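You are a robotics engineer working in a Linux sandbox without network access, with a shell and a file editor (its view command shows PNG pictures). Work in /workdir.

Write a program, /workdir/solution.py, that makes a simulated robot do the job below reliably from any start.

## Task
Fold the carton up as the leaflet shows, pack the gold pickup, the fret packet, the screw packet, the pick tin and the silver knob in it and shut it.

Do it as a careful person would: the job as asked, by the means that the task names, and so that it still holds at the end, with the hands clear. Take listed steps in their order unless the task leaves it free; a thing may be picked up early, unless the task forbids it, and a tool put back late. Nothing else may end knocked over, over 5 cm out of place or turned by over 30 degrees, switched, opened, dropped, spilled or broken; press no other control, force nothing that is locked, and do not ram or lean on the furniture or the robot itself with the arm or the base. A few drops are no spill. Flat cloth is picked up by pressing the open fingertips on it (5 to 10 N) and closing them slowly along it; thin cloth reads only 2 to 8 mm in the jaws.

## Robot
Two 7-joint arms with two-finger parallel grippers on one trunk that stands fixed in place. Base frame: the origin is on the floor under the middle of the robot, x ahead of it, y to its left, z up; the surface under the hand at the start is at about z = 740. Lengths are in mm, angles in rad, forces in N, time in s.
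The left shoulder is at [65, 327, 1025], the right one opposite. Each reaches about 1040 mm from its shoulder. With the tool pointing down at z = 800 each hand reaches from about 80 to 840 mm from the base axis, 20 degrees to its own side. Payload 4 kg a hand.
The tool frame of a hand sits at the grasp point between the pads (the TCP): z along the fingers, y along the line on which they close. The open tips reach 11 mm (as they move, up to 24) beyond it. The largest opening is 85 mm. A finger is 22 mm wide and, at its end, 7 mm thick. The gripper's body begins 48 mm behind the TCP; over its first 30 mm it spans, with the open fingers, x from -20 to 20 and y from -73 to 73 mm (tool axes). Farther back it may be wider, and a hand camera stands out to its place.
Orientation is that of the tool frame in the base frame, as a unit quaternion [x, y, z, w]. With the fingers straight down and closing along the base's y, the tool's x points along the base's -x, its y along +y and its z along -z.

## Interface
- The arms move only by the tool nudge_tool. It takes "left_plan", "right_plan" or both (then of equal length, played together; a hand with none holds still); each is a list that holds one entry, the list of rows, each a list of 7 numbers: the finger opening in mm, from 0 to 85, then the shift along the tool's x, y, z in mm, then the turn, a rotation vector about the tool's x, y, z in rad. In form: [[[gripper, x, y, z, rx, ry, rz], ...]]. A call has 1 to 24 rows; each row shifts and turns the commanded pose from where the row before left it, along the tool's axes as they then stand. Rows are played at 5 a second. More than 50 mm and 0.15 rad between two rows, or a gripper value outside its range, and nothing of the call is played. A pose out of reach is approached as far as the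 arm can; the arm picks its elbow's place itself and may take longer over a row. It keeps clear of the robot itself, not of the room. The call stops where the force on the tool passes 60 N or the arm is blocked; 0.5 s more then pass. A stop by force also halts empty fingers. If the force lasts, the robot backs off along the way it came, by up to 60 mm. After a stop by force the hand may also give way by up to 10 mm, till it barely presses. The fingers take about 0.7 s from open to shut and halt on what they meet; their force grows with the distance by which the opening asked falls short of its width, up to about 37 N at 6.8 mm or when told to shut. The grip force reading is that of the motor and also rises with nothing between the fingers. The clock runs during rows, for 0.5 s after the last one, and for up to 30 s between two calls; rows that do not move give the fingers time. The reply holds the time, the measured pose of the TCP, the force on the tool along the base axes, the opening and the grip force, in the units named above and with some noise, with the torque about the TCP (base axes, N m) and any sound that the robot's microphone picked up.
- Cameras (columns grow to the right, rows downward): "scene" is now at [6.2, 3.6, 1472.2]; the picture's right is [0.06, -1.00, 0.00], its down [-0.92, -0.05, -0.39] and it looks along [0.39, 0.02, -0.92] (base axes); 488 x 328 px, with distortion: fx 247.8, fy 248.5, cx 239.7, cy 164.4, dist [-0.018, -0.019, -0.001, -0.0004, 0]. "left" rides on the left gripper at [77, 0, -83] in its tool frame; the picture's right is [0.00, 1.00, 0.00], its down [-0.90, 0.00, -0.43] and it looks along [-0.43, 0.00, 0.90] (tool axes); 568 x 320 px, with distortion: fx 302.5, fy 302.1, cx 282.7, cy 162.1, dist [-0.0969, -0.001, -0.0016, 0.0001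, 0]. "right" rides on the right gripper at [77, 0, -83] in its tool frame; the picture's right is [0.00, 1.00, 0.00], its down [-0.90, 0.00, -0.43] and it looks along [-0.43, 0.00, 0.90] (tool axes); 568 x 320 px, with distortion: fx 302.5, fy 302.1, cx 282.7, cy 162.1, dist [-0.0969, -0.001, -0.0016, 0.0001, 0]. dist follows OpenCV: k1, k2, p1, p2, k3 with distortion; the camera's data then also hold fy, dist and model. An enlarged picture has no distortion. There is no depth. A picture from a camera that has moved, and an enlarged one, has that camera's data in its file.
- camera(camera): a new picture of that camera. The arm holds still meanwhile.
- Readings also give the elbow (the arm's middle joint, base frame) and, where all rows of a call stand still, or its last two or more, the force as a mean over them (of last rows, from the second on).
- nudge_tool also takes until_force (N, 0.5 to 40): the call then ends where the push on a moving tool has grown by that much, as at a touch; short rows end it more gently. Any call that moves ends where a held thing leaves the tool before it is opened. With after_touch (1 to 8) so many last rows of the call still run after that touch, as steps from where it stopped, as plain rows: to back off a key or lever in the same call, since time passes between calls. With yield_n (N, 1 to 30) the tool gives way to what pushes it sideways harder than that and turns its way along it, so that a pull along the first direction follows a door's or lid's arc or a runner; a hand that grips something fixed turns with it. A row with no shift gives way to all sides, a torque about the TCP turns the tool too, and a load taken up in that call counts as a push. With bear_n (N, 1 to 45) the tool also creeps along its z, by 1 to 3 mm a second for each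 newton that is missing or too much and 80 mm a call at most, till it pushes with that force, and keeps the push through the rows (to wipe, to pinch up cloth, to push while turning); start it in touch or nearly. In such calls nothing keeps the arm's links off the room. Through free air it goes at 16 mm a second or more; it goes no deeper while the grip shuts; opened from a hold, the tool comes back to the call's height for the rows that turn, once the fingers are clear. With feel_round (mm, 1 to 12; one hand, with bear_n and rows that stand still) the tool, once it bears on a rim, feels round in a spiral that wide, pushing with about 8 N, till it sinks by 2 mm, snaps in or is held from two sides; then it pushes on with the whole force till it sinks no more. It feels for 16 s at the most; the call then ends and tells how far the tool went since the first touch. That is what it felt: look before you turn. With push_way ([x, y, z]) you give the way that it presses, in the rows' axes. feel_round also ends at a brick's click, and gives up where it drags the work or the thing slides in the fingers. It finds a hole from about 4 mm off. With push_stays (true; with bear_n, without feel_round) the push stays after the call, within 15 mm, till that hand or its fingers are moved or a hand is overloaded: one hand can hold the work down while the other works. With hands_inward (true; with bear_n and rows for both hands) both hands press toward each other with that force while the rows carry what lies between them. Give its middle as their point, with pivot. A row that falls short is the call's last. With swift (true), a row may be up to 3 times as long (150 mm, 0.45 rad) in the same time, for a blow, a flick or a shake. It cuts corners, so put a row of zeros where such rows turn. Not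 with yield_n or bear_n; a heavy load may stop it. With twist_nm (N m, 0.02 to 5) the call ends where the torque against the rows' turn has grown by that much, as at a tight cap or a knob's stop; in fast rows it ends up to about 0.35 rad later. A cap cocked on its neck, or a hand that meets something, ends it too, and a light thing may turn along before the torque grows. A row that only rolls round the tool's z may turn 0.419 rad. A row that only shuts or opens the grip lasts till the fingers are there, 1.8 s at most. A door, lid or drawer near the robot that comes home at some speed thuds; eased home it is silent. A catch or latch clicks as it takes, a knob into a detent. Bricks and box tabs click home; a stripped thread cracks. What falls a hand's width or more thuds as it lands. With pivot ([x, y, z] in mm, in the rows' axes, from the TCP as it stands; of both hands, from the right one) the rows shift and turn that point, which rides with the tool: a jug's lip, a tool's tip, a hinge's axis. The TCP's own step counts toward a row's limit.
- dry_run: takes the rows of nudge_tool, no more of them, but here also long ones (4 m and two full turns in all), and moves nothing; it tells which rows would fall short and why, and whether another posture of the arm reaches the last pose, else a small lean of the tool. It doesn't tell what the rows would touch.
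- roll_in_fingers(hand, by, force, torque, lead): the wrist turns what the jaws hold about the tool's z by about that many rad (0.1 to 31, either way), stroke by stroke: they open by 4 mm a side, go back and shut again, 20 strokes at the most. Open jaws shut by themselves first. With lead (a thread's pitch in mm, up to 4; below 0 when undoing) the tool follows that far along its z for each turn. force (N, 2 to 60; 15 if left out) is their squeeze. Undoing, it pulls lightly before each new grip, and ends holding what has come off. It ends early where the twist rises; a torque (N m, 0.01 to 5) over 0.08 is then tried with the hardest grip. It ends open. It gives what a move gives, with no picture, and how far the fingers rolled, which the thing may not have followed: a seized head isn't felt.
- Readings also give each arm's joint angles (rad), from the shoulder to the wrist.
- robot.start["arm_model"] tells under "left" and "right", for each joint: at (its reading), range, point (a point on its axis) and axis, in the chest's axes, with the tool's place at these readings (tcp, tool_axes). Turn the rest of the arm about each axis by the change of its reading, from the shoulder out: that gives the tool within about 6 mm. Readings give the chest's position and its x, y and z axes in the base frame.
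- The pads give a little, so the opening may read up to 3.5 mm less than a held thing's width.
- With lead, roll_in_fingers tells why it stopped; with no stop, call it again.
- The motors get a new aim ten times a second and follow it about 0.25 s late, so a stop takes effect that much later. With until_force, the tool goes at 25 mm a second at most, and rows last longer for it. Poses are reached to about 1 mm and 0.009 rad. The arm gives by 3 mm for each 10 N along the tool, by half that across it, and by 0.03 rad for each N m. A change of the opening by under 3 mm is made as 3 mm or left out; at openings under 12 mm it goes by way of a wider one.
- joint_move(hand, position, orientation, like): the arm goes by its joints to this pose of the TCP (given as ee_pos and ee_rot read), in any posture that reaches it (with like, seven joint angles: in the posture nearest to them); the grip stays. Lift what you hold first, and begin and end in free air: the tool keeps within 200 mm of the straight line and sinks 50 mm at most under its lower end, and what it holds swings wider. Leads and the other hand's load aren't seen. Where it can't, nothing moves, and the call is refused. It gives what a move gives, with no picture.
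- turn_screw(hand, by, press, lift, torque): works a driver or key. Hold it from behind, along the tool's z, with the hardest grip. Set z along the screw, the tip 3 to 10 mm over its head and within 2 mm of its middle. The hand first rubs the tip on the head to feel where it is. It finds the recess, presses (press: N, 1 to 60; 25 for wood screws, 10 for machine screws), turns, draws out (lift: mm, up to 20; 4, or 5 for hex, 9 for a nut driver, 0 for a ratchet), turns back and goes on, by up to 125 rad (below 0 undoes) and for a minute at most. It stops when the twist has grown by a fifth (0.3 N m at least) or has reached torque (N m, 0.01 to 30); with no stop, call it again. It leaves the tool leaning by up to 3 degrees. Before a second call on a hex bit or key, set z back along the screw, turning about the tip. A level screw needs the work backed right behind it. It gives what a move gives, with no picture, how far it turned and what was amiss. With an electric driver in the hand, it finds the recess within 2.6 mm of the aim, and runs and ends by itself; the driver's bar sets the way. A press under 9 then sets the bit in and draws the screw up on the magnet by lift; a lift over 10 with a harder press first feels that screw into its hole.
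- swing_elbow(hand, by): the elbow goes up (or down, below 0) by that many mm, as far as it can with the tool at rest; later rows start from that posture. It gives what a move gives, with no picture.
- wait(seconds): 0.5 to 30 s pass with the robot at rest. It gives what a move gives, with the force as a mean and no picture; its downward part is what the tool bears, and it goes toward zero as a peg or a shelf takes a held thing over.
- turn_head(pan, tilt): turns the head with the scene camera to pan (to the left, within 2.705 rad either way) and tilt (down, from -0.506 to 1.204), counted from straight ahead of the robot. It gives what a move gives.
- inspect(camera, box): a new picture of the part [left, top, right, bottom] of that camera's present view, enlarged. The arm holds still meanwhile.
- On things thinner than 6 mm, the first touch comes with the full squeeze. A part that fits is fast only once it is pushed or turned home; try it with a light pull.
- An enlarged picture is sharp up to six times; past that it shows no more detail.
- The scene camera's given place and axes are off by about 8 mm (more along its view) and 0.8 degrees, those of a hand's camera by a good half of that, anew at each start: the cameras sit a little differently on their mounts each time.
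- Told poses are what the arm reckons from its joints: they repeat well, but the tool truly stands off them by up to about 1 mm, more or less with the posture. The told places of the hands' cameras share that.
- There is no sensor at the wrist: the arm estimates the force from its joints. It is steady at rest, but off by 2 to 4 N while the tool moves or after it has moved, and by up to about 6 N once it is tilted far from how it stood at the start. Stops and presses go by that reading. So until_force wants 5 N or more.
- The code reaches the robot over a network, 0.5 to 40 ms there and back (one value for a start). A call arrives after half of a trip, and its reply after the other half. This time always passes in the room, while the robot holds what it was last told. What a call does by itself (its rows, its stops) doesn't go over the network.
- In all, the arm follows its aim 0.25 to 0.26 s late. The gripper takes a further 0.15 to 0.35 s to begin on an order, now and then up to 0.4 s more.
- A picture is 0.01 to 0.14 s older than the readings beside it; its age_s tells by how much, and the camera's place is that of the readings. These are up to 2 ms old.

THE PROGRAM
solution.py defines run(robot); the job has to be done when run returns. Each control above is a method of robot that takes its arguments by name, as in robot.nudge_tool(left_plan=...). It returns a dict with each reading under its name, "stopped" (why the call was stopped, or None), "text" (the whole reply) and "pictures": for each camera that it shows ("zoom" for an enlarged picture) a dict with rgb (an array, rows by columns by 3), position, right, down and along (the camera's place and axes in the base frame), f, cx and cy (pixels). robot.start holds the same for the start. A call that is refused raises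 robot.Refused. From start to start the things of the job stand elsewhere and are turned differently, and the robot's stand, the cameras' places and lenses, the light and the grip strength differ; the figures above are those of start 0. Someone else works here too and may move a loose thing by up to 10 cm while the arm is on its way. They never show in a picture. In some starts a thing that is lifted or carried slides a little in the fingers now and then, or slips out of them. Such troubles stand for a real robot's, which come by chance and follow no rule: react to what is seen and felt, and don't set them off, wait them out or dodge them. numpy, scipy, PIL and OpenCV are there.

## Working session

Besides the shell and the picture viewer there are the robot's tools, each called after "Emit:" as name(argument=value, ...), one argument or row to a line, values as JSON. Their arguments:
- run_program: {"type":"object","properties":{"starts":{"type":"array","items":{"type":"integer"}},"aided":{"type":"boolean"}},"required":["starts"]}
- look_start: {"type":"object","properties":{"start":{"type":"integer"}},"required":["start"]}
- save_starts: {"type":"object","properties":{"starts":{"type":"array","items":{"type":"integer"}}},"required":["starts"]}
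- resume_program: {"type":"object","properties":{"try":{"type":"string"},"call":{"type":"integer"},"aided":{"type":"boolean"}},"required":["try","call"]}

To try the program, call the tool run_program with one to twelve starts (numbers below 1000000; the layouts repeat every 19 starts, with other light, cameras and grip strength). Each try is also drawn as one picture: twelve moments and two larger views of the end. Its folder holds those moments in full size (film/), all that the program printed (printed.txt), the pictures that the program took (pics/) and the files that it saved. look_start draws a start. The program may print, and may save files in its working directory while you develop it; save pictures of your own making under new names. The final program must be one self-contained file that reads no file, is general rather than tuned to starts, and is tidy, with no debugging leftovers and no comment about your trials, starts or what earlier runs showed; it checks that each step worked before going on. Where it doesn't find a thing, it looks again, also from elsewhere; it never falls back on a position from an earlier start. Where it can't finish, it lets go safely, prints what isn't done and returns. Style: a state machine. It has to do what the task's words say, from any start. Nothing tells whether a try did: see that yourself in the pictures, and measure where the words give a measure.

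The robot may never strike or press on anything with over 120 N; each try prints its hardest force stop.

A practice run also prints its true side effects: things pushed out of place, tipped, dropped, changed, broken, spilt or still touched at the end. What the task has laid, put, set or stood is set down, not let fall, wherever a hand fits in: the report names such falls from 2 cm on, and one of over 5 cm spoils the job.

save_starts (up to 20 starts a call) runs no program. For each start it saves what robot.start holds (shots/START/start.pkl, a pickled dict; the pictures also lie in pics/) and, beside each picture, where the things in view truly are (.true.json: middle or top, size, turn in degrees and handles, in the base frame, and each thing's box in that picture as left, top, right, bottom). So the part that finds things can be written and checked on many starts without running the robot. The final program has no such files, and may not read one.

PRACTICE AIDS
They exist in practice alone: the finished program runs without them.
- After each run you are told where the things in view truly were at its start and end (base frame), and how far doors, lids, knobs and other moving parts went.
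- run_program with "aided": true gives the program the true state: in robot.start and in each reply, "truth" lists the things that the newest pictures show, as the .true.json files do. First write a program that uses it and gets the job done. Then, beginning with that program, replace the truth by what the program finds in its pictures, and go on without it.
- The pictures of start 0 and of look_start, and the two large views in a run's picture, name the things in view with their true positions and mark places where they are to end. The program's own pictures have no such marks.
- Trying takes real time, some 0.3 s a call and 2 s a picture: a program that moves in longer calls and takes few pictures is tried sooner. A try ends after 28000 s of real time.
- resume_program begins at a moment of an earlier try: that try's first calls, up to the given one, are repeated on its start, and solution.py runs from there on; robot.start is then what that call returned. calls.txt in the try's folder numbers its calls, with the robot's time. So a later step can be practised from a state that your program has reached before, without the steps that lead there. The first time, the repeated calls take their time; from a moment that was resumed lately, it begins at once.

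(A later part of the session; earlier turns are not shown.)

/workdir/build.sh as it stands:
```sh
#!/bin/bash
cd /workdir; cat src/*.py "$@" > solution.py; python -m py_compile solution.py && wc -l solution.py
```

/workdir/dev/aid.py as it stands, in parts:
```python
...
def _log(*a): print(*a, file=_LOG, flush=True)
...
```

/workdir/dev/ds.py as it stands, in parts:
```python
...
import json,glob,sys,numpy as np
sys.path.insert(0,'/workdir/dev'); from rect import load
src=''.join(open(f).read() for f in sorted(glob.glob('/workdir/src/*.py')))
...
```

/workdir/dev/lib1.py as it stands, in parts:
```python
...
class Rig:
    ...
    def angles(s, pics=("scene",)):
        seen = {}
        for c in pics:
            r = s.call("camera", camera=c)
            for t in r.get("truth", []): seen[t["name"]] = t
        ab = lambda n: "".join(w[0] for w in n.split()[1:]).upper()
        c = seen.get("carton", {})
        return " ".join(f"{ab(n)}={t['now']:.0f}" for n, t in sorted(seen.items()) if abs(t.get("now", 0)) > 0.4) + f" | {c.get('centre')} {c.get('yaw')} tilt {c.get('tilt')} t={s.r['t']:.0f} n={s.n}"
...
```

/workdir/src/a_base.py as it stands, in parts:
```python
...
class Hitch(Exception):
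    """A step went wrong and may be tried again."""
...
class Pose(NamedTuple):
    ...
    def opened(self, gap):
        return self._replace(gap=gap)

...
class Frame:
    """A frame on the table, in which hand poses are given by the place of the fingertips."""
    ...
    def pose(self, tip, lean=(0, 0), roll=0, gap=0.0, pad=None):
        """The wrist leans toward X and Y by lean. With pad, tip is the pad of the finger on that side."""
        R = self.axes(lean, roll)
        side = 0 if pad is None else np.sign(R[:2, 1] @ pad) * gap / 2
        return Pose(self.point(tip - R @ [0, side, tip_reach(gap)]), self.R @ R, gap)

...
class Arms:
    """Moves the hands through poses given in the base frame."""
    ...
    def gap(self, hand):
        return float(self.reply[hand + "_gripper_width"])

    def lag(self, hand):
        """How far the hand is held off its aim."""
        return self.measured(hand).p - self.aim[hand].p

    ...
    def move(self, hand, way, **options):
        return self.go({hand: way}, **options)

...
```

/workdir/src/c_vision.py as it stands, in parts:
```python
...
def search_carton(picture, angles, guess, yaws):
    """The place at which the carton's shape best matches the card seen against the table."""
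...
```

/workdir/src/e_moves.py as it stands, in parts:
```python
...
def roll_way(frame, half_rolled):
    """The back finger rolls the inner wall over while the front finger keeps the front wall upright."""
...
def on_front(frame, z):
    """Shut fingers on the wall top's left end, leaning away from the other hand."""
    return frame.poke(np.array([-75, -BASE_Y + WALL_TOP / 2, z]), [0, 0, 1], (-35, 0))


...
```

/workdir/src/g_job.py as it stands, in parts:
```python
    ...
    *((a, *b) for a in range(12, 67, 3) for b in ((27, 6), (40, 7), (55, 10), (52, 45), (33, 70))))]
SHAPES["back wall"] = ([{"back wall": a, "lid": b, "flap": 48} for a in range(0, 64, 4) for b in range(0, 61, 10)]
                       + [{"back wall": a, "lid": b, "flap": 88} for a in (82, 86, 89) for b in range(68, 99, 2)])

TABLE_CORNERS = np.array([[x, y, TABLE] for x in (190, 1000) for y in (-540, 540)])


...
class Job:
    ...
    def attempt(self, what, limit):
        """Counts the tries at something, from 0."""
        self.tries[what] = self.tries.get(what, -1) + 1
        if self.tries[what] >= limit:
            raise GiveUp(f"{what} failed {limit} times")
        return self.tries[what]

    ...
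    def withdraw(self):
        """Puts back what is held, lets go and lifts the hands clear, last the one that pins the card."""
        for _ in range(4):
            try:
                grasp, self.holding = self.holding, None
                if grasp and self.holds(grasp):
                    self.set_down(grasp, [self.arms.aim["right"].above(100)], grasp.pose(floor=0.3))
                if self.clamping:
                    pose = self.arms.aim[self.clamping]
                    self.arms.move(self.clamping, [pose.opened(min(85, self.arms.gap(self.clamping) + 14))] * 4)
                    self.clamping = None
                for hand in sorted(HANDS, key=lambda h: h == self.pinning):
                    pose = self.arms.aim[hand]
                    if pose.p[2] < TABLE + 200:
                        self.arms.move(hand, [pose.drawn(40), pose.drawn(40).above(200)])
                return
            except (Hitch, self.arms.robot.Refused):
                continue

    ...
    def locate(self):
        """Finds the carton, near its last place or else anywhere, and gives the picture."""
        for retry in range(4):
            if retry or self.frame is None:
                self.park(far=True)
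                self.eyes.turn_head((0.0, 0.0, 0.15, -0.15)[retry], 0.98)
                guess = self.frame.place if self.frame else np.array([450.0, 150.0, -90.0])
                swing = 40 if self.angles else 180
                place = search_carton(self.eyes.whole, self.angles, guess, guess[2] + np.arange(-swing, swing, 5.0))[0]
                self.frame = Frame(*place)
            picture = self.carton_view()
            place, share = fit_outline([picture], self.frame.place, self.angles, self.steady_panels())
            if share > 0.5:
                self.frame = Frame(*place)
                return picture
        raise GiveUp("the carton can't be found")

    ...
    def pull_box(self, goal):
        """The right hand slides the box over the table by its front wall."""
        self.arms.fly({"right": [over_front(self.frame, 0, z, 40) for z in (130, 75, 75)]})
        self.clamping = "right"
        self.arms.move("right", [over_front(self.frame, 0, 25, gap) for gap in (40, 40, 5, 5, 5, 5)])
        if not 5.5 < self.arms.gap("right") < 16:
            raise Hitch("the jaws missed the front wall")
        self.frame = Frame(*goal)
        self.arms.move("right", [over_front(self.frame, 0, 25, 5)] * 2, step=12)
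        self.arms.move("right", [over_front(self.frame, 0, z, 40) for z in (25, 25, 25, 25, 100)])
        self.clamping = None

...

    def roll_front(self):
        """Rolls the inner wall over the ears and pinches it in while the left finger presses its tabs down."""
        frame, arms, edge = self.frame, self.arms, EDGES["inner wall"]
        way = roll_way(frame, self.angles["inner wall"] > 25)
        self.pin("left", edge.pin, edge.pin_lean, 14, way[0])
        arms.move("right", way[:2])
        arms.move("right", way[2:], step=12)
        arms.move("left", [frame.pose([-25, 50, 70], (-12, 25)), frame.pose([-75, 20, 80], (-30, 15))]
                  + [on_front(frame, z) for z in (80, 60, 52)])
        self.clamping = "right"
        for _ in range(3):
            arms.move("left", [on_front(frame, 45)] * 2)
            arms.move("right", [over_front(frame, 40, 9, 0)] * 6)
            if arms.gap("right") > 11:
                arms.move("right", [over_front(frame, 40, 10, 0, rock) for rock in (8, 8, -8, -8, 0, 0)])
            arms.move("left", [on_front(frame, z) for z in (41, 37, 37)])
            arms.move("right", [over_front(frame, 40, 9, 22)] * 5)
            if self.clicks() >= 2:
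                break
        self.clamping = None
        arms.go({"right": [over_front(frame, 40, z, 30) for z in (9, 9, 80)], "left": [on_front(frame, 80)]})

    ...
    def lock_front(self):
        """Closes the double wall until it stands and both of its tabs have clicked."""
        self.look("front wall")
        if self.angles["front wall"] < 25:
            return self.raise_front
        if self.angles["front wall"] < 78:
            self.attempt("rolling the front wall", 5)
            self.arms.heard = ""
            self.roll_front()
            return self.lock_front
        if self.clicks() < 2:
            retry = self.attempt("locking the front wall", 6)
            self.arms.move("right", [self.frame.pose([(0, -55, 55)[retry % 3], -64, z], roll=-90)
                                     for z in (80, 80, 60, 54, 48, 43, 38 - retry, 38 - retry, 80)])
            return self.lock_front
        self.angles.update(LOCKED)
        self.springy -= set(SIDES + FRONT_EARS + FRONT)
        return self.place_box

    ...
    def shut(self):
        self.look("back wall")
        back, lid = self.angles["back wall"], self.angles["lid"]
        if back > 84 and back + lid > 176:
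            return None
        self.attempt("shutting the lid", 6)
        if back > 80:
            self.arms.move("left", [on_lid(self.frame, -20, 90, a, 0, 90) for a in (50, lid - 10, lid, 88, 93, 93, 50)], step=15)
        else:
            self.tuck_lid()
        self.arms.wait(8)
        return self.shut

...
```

Emit:
resume_program(
  try="060_start123",
  call=100,
  aided=true,
)

```text
start 123: the program ran to its end; ended at 392 s after 163 calls; force stops 0; side effects: spares front is still touched; spares inner is still touched; picture: runs/063_start123/film.png
truly, at the start (base frame, mm): carton middle [400.0, 131.0, 741.0], turned -69.0 degrees; gold pickup middle [499.0, -292.0, 751.0], turned 4.0 degrees; carton inside top [402.0, 132.0, 743.0], turned -69.0 degrees; fret packet middle [347.0, -146.0, 749.0], turned -157.0 degrees; screw packet middle [484.0, -117.0, 750.0], turned -26.0 degrees; pick tin middle [348.0, -243.0, 748.0], turned 36.0 degrees; silver knob middle [512.0, -184.0, 750.0], turned -5.0 degrees; thumbwheel post middle [440.0, -394.0, 760.0], turned -90.0 degrees; thumbwheel post middle [440.0, -438.0, 760.0], turned -90.0 degrees; saddle bridge middle [510.0, -460.0, 746.0], turned 0.0 degrees; gold tailpiece middle [562.0, -460.0, 747.0], turned 0.0 degrees; knurled gold stud middle [440.0, -482.0, 756.0], turned -90.0 degrees; amber volume knob middle [370.0, -375.0, 748.0], turned -90.0 degrees; black tone knob middle [370.0, -431.0, 748.0], turned -90.0 degrees; knurled gold stud middle [440.0, -526.0, 756.0], turned -90.0 degrees; carton right side middle [445.0, 15.0, 741.0], turned to 0.0 degrees (shut 90.0, open 0.0)
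truly, at the end (base frame, mm): carton middle [278.0, -411.0, 967.0], turned -30.0 degrees; gold pickup middle [499.0, -292.0, 751.0], turned 4.0 degrees; carton inside top [279.0, -409.0, 967.0], turned -30.0 degrees; fret packet middle [347.0, -147.0, 749.0], turned -158.0 degrees; screw packet middle [483.0, -119.0, 750.0], turned -23.0 degrees; pick tin middle [346.0, -246.0, 748.0], turned 34.0 degrees; silver knob middle [512.0, -184.0, 750.0], turned -5.0 degrees; carton inner wall middle [268.0, -427.0, 1072.0], turned to 24.8 degrees (shut 90.0, open 0.0); carton wall top middle [255.0, -450.0, 1068.0], turned to 62.0 degrees (shut 90.0, open 0.0); carton right front ear middle [330.0, -472.0, 1038.0], turned to 81.0 degrees (shut 90.0, open 0.0); carton front wall middle [254.0, -451.0, 1043.0], turned to 38.7 degrees (shut 90.0, open 0.0); carton right side middle [377.0, -449.0, 982.0], turned to 82.7 degrees (shut 90.0, open 0.0); carton left front ear middle [199.0, -397.0, 1038.0], turned to 78.9 degrees (shut 90.0, open 0.0); carton right back ear middle [376.0, -397.0, 937.0], turned to 93.9 degrees (shut 90.0, open 0.0); carton left side middle [197.0, -343.0, 983.0], turned to 84.0 degrees (shut 90.0, open 0.0); carton back wall middle [308.0, -358.0, 898.0], turned to 0.6 degrees (shut 90.0, open 0.0)
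truly, parts that move: carton right side turns from 90 (shut) to 0 (open) degrees: 0 at the start, 0 to 90.4 on the way, 82.7 at the end; carton left side turns from 90 (shut) to 0 (open) degrees: 81.2 at the start, 79.2 to 90.3 on the way, 84 at the end; carton left front ear turns from 90 (shut) to 0 (open) degrees: 76 at the start, 76 to 84.8 on the way, 78.9 at the end; carton left back ear turns from 90 (shut) to 0 (open) degrees: 95.1 at the start, 94.2 to 95.1 on the way, 94.2 at the end; carton right front ear turns from 90 (shut) to 0 (open) degrees: 80.3 at the start, 80.3 to 92.4 on the way, 81 at the end; carton right back ear turns from 90 (shut) to 0 (open) degrees: 94.7 at the start, 93.9 to 94.7 on the way, 93.9 at the end; carton inner wall turns from 90 (shut) to 0 (open) degrees: 6.3 at the start, 6.3 to 26 on the way, 24.8 at the end; carton wall top turns from 90 (shut) to 0 (open) degrees: 38.5 at the start, 38.5 to 98.5 on the way, 62 at the end
lock_front: a pose is out of reach
lock_front: a pose is out of reach
Gave up: the carton can't be found. Not done: lock_front, place_box, crease_lid, raise_lid, pack, check_packing, shut.
203s FW=39 IW=25 LFE=79 LS=84 RBE=94 RFE=81 RS=83 WT=62 {'rolling the front wall': 1, 'recovering in lock_front': 1}
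```

```bash
cd /workdir; cut -c1-250 $(ls -d runs/063*)/log.txt | head -40
```

```text
== lock_front call 99 t=241
   post 99 [ 26  21  47 105 163 -62  28] [ 12  27 -26  92  13  64 138] 
   fit [460.9 160.4 -88.5] share 1.00 err [-2.1 -1.6  0.5] tilt 0 | IW=6 LBE=95 LFE=76 LS=81 RBE=95 RFE=80 RS=81 WT=38
      FW 39/39 WT 40/38 IW 7/6 
      call 101 22 rows gap 50.1 F [-0.3, 0.7, -0.2] [  40.9 -175.7  127.7] None
   pin 101 left (-3, 45) [-5.5  4.7 27.9] [ 27  66  33  63 145 -91   5] [ 405.  159. 1195.]
      call 102 3 rows gap 50.1 F [-1.0, 1.3, 1.0] [  39.6 -175.6   75.5] None
      call 103 6 rows gap 50.1 F [-0.7, 0.2, 1.6] [  40.2 -130.7   89.7] None
   > 104 _c1:1883 < roll_front:1580 < lock_front:1607 < _main:1841 right hand out of reach, approached as far as the arm can: row 19 (row 19: the arm would meet the other arm; short by 2.0 mm and 0.087 rad)
      call 104 24 rows gap 28.5 F [-3.2, -0.4, 6.9] [ 39.6 -58.5  58.9] None
elbow [405.1, 159.0, 1195.1] [188.2, -53.1, 1315.1] [ 27.  66.  33.  63. 145. -90.   5.] [-4.5, 4.5, 27.3]
elbow [405.1, 159.0, 1195.1] [ 27.  66.  33.  63. 145. -90.   5.] [-4.5, 4.4, 27.3] t: 255.3
left_ee_pos: [520.2, 166.1, 768.4]
left_ee_rot: [-0.014, 0.965, -0.029, -0.259]
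left_ft_force: [-4.5, 4.4, 27.3]
left_torque: [-0.58, 0.05, 0.27]
left_gripper_width: 0.0
left_grip_force: 30.0
   > 106 _c1:1883 < roll_front:1580 < lock_front:1607 < _main:1841 right hand out of reach, approached as far as the arm can: row 1 (row 1: the arm would meet the other arm; short by 5.0 mm and 0.087 rad)
      call 106 5 rows gap 28.5 F [-3.1, -0.4, 7.0] [ 39.6 -58.4  58.9] None
elbow [405.1, 159.0, 1195.1] [188.2, -53.1, 1315.1] [ 27.  66.  33.  63. 145. -90.   5.] [-4.4, 4.5, 27.4]
elbow [405.1, 159.0, 1195.1] [ 27.  66.  33.  63. 145. -90.   5.] [-4.4, 4.5, 27.4] t: 256.9
left_ee_pos: [520.2, 166.1, 768.4]
left_ee_rot: [-0.014, 0.966, -0.029, -0.258]
left_ft_force: [-4.4, 4.5, 27.4]
left_torque: [-0.6, 0.05, 0.28]
left_gripper_width: 0.0
left_grip_force: 29.4

   > 108 _c1:1883 < roll_front:1580 < lock_front:1607 < _main:1841 right hand out of reach, approached as far as the arm can: row 1 (row 1: the arm would meet the other arm; short by 7.0 mm and 0.105 rad)
      call 108 5 rows gap 22.5 F [-6.1, -1.9, 7.2] [ 39.7 -61.   58.6] None
elbow [405.1, 159.0, 1195.1] [185.8, -53.1, 1315.0] [ 27.  66.  33.  63. 145. -90.   5.] [-3.4, 4.2, 27.0]
elbow [405.1, 159.0, 1195.1] [ 27.  66.  33.  63. 145. -90.   5.] [-3.1, 4.2, 26.8] t: 259.0
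left_ee_pos: [520.7, 165.9, 768.7]
left_ee_rot: [-0.014, 0.966, -0.029, -0.257]
left_ft_force: [-3.1, 4.2, 26.8]
left_torque: [-0.6, 0.01, 0.27]
left_gripper_width: 0.0
left_grip_force: 30.0
```

```bash
cd /workdir; grep -vE "^(elbow|left_|$|right_)|other arm" $(ls -d runs/063*)/log.txt | cut -c1-190 | sed -n 14,70p
```

```text
      call 114 5 rows gap 22.5 F [-5.2, -1.6, 7.0] [ 39.6 -60.3  58.6] None
      call 116 5 rows gap 22.5 F [-5.1, -1.7, 7.0] [ 39.6 -60.2  58.6] None
   HITCH a pose is out of reach
      call 118 4 rows gap 22.8 F [-4.9, -1.5, 6.9] [ 39.5 -60.1  58.6] None
      call 120 4 rows gap 22.8 F [-4.9, -1.5, 6.9] [ 39.5 -60.1  58.6] None
      call 122 4 rows gap 22.8 F [-4.8, -1.5, 7.0] [ 39.5 -60.   58.6] None
      call 124 4 rows gap 22.8 F [-4.7, -1.5, 7.0] [ 39.5 -59.9  58.6] None
      call 126 4 rows gap 22.8 F [-4.7, -1.4, 6.9] [ 39.5 -59.9  58.6] None
      call 128 4 rows gap 22.8 F [-4.6, -1.4, 6.9] [ 39.5 -59.8  58.6] None
      call 130 4 rows gap 22.8 F [-4.5, -1.4, 6.9] [ 39.5 -59.8  58.6] None
      call 132 4 rows gap 22.8 F [-4.5, -1.3, 6.9] [ 39.5 -59.8  58.6] None
      call 134 4 rows gap 22.8 F [-4.4, -1.4, 6.9] [ 39.5 -59.7  58.6] None
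      call 136 4 rows gap 22.8 F [-4.4, -1.3, 6.8] [ 39.5 -59.7  58.6] None
      call 138 4 rows gap 22.8 F [-4.3, -1.3, 6.9] [ 39.5 -59.6  58.6] None
      call 140 4 rows gap 22.8 F [-4.2, -1.4, 6.8] [ 39.5 -59.6  58.6] None
      call 142 4 rows gap 22.8 F [-4.2, -1.3, 6.8] [ 39.5 -59.5  58.6] None
      call 144 4 rows gap 22.8 F [-4.1, -1.3, 6.8] [ 39.5 -59.5  58.6] None
      call 146 4 rows gap 22.8 F [-4.1, -1.3, 6.8] [ 39.5 -59.5  58.6] None
      call 148 4 rows gap 22.8 F [-4.0, -1.3, 6.7] [ 39.5 -59.4  58.6] None
      call 150 4 rows gap 22.8 F [-3.9, -1.3, 6.7] [ 39.5 -59.4  58.6] None
      call 152 4 rows gap 22.8 F [-3.9, -1.3, 6.7] [ 39.5 -59.3  58.6] None
      call 154 4 rows gap 22.8 F [-3.8, -1.3, 6.7] [ 39.5 -59.3  58.6] None
      call 156 4 rows gap 22.8 F [-3.8, -1.3, 6.7] [ 39.5 -59.3  58.6] None
      call 158 4 rows gap 22.8 F [-3.7, -1.2, 6.7] [ 39.5 -59.2  58.6] None
      call 160 4 rows gap 22.8 F [-3.7, -1.2, 6.7] [ 39.5 -59.2  58.6] None
      call 162 4 rows gap 22.8 F [-3.7, -1.3, 6.6] [ 39.5 -59.2  58.6] None
      call 164 4 rows gap 22.8 F [-3.6, -1.1, 6.6] [ 39.4 -59.3  58.7] None
      call 166 4 rows gap 22.8 F [-3.6, -1.2, 6.6] [ 39.4 -59.3  58.7] None
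      call 168 4 rows gap 22.8 F [-3.5, -1.1, 6.6] [ 39.4 -59.3  58.7] None
      call 170 4 rows gap 22.8 F [-3.6, -1.1, 6.6] [ 39.4 -59.3  58.7] None
      call 172 4 rows gap 22.8 F [-3.4, -1.1, 6.5] [ 39.4 -59.2  58.7] None
== lock_front call 173 t=310
   STOP 174 _c1:1883 < fly:196 < park:1230 < _pk:1866 < look:1269 < lock stopped in row 4 (right hand): the held thing left the tool; the commanded pose is now the measured one
      call 174 16 rows gap 21.6 F [-1.7, 1.6, -0.9] [ 51.1 -58.  123.7] stopped in row 4 (right hand): the held thing left the tool; the commanded pose is now the measured one
      call 175 13 rows gap 0.0 F [0.1, 1.7, -1.8] [260.4 -16.5 214.4] None
   post 175 [ 24  21  44 105 164 -61  27] [ 22  25 -11  92   5  63 145] 
   fit [479.9 159.9 -87.9] share 0.99 err [-2.1 -1.1  0.1] tilt 0 | IW=12 LBE=95 LFE=85 LS=87 RBE=94 RFE=84 RS=85 WT=58
      FW 51/52 WT 33/58 IW 70/12 BAD
      call 177 23 rows gap 62.1 F [-0.7, -0.5, 1.8] [  39.8 -103.4  130. ] None
   pin 177 left (-3, 45) [-6.4  4.9 27. ] [ 25  67  31  58 146 -93   3] [ 416.  171. 1183.]
      call 178 3 rows gap 62.1 F [-0.8, 1.6, 1.4] [  39.5 -102.7   74.7] None
      call 179 20 rows gap 54.9 F [2.1, -0.8, -2.8] [ 40.8 -57.3  54.7] None
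      call 181 5 rows gap 54.9 F [2.2, -0.7, -3.0] [ 40.6 -57.4  54.7] None
l
      call 183 5 rows gap 54.9 F [2.2, -0.7, -3.0] [ 40.5 -57.5  54.8] None
      call 185 5 rows gap 54.9 F [2.2, -0.5, -3.0] [ 40.4 -57.5  54.8] None
      call 187 5 rows gap 54.9 F [2.1, -0.2, -2.9] [ 40.3 -57.5  54.9] None
      call 189 5 rows gap 54.9 F [1.9, -0.2, -2.7] [ 40.3 -57.6  54.9] None
      call 191 5 rows gap 54.9 F [1.9, 0.0, -2.9] [ 40.  -57.7  55. ] None
   HITCH a pose is out of reach
      call 193 4 rows gap 54.9 F [1.7, 0.1, -3.0] [ 40.  -57.8  55. ] None
      call 195 4 rows gap 54.9 F [1.7, 0.4, -2.8] [ 40.  -57.8  55. ] None
      call 197 4 rows gap 54.9 F [1.6, 0.6, -2.7] [ 40.  -57.8  55. ] None
      call 199 4 rows gap 54.9 F [1.3, 0.5, -2.5] [ 39.9 -57.8  55. ] None
      call 201 4 rows gap 54.9 F [1.3, 0.5, -2.5] [ 39.9 -57.8  55. ] None
      call 203 4 rows gap 54.9 F [1.8, 0.8, -3.1] [ 39.9 -57.8  55. ] None
      call 205 4 rows gap 54.9 F [1.8, 0.8, -3.1] [ 39.9 -57.8  55. ] None
```

```bash
cd /workdir; python - <<'E'
import sys; sys.path.insert(0,'/workdir/dev'); from ed import *
sub('G','''        for _ in range(4):
            try:
                grasp, self.holding''','''        for retry in range(4):
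            try:
                grasp, self.holding''')
sub('G','''                    self.arms.move(self.clamping, [pose.opened(min(85, self.arms.gap(self.clamping) + 14))] * 4)''',
'''                    self.arms.move(self.clamping, [pose.opened(min(85, self.arms.gap(self.clamping) + 16))] * 4)''')
sub('G','''key=lambda h: h == self.pinning):''','''key=lambda h: h == self.pinning, reverse=retry % 2 == 1):''')
sub('G','''    def roll_front(self):''','''    def roll_front(self, half_rolled):''')
sub('G','''        way = roll_way(frame, self.angles["inner wall"] > 25)
''','''        way = roll_way(frame, half_rolled)
''')
sub('G','''        arms.move("right", way[2:], step=12)
''','''        self.clamping = "right"
        arms.move("right", way[2:], step=12)
        if arms.gap("right") > 36 or arms.lag("right")[2] > 14:
            raise Hitch("the inner wall hasn't rolled in")
''')
sub('G','''                  + [on_front(frame, z) for z in (80, 60, 52)])
        self.clamping = "right"
''','''                  + [on_front(frame, z) for z in (80, 60, 52)])
''')
sub('G','''            self.attempt("rolling the front wall", 5)
            self.arms.heard = ""
            self.roll_front()
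''','''            retry = self.attempt("rolling the front wall", 6)
            self.arms.heard = ""
            self.roll_front(self.angles["inner wall"] > 25 and retry % 2 == 0)
''')
sub('G','''SHAPES["back wall"] = ([{"back wall": a, "lid": b, "flap": 48} for a in range(0, 64, 4) for b in range(0, 61, 10)]
''','''SHAPES["back wall"] = ([{"back wall": a, "lid": b, "flap": 48} for a in range(0, 90, 4) for b in range(0, 61, 10)]
''')
sub('G','''                swing = 40 if self.angles else 180
                place = search_carton(self.eyes.whole, self.angles, guess, guess[2] + np.arange(-swing, swing, 5.0))[0]
                self.frame = Frame(*place)
''','''                yaws = guess[2] + (np.arange(-40, 40, 5.0) if self.angles else np.arange(-180, 180, 5.0))
                shapes = [self.angles] + [{**self.angles, **lid} for lid in LID_SHAPES if "lid" in self.springy]
                found = [(*search_carton(self.eyes.whole, shape, guess, yaws), shape) for shape in shapes]
                place, _, self.angles = max(found, key=lambda option: option[1])
                self.frame = Frame(*place)
''')
sub('G','''
TABLE_CORNERS =''','''LID_SHAPES = [{"back wall": a, "lid": b, "flap": 48} for a, b in ((0, 0), (22, 0), (44, 0), (52, 25), (87, 50))]

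TABLE_CORNERS =''')
sub('G','''        if back > 80:
            self.arms.move("left", [on_lid''','''        if lid > 66:
            self.arms.move("left", [on_lid''')
E
cat >> dev/aid.py <<'E'
_mv = Arms.move
def _mv2(self, hand, way, **k):
    r = _mv(self, hand, way, **k)
    if k.get("step") == 12 and len(way) > 15: _log("   rolled", _N[0], self.gap("right"), self.lag("right"))
    return r
Arms.move = _mv2
E
./build.sh dev/aid.py
```

```text
1888 solution.py
```

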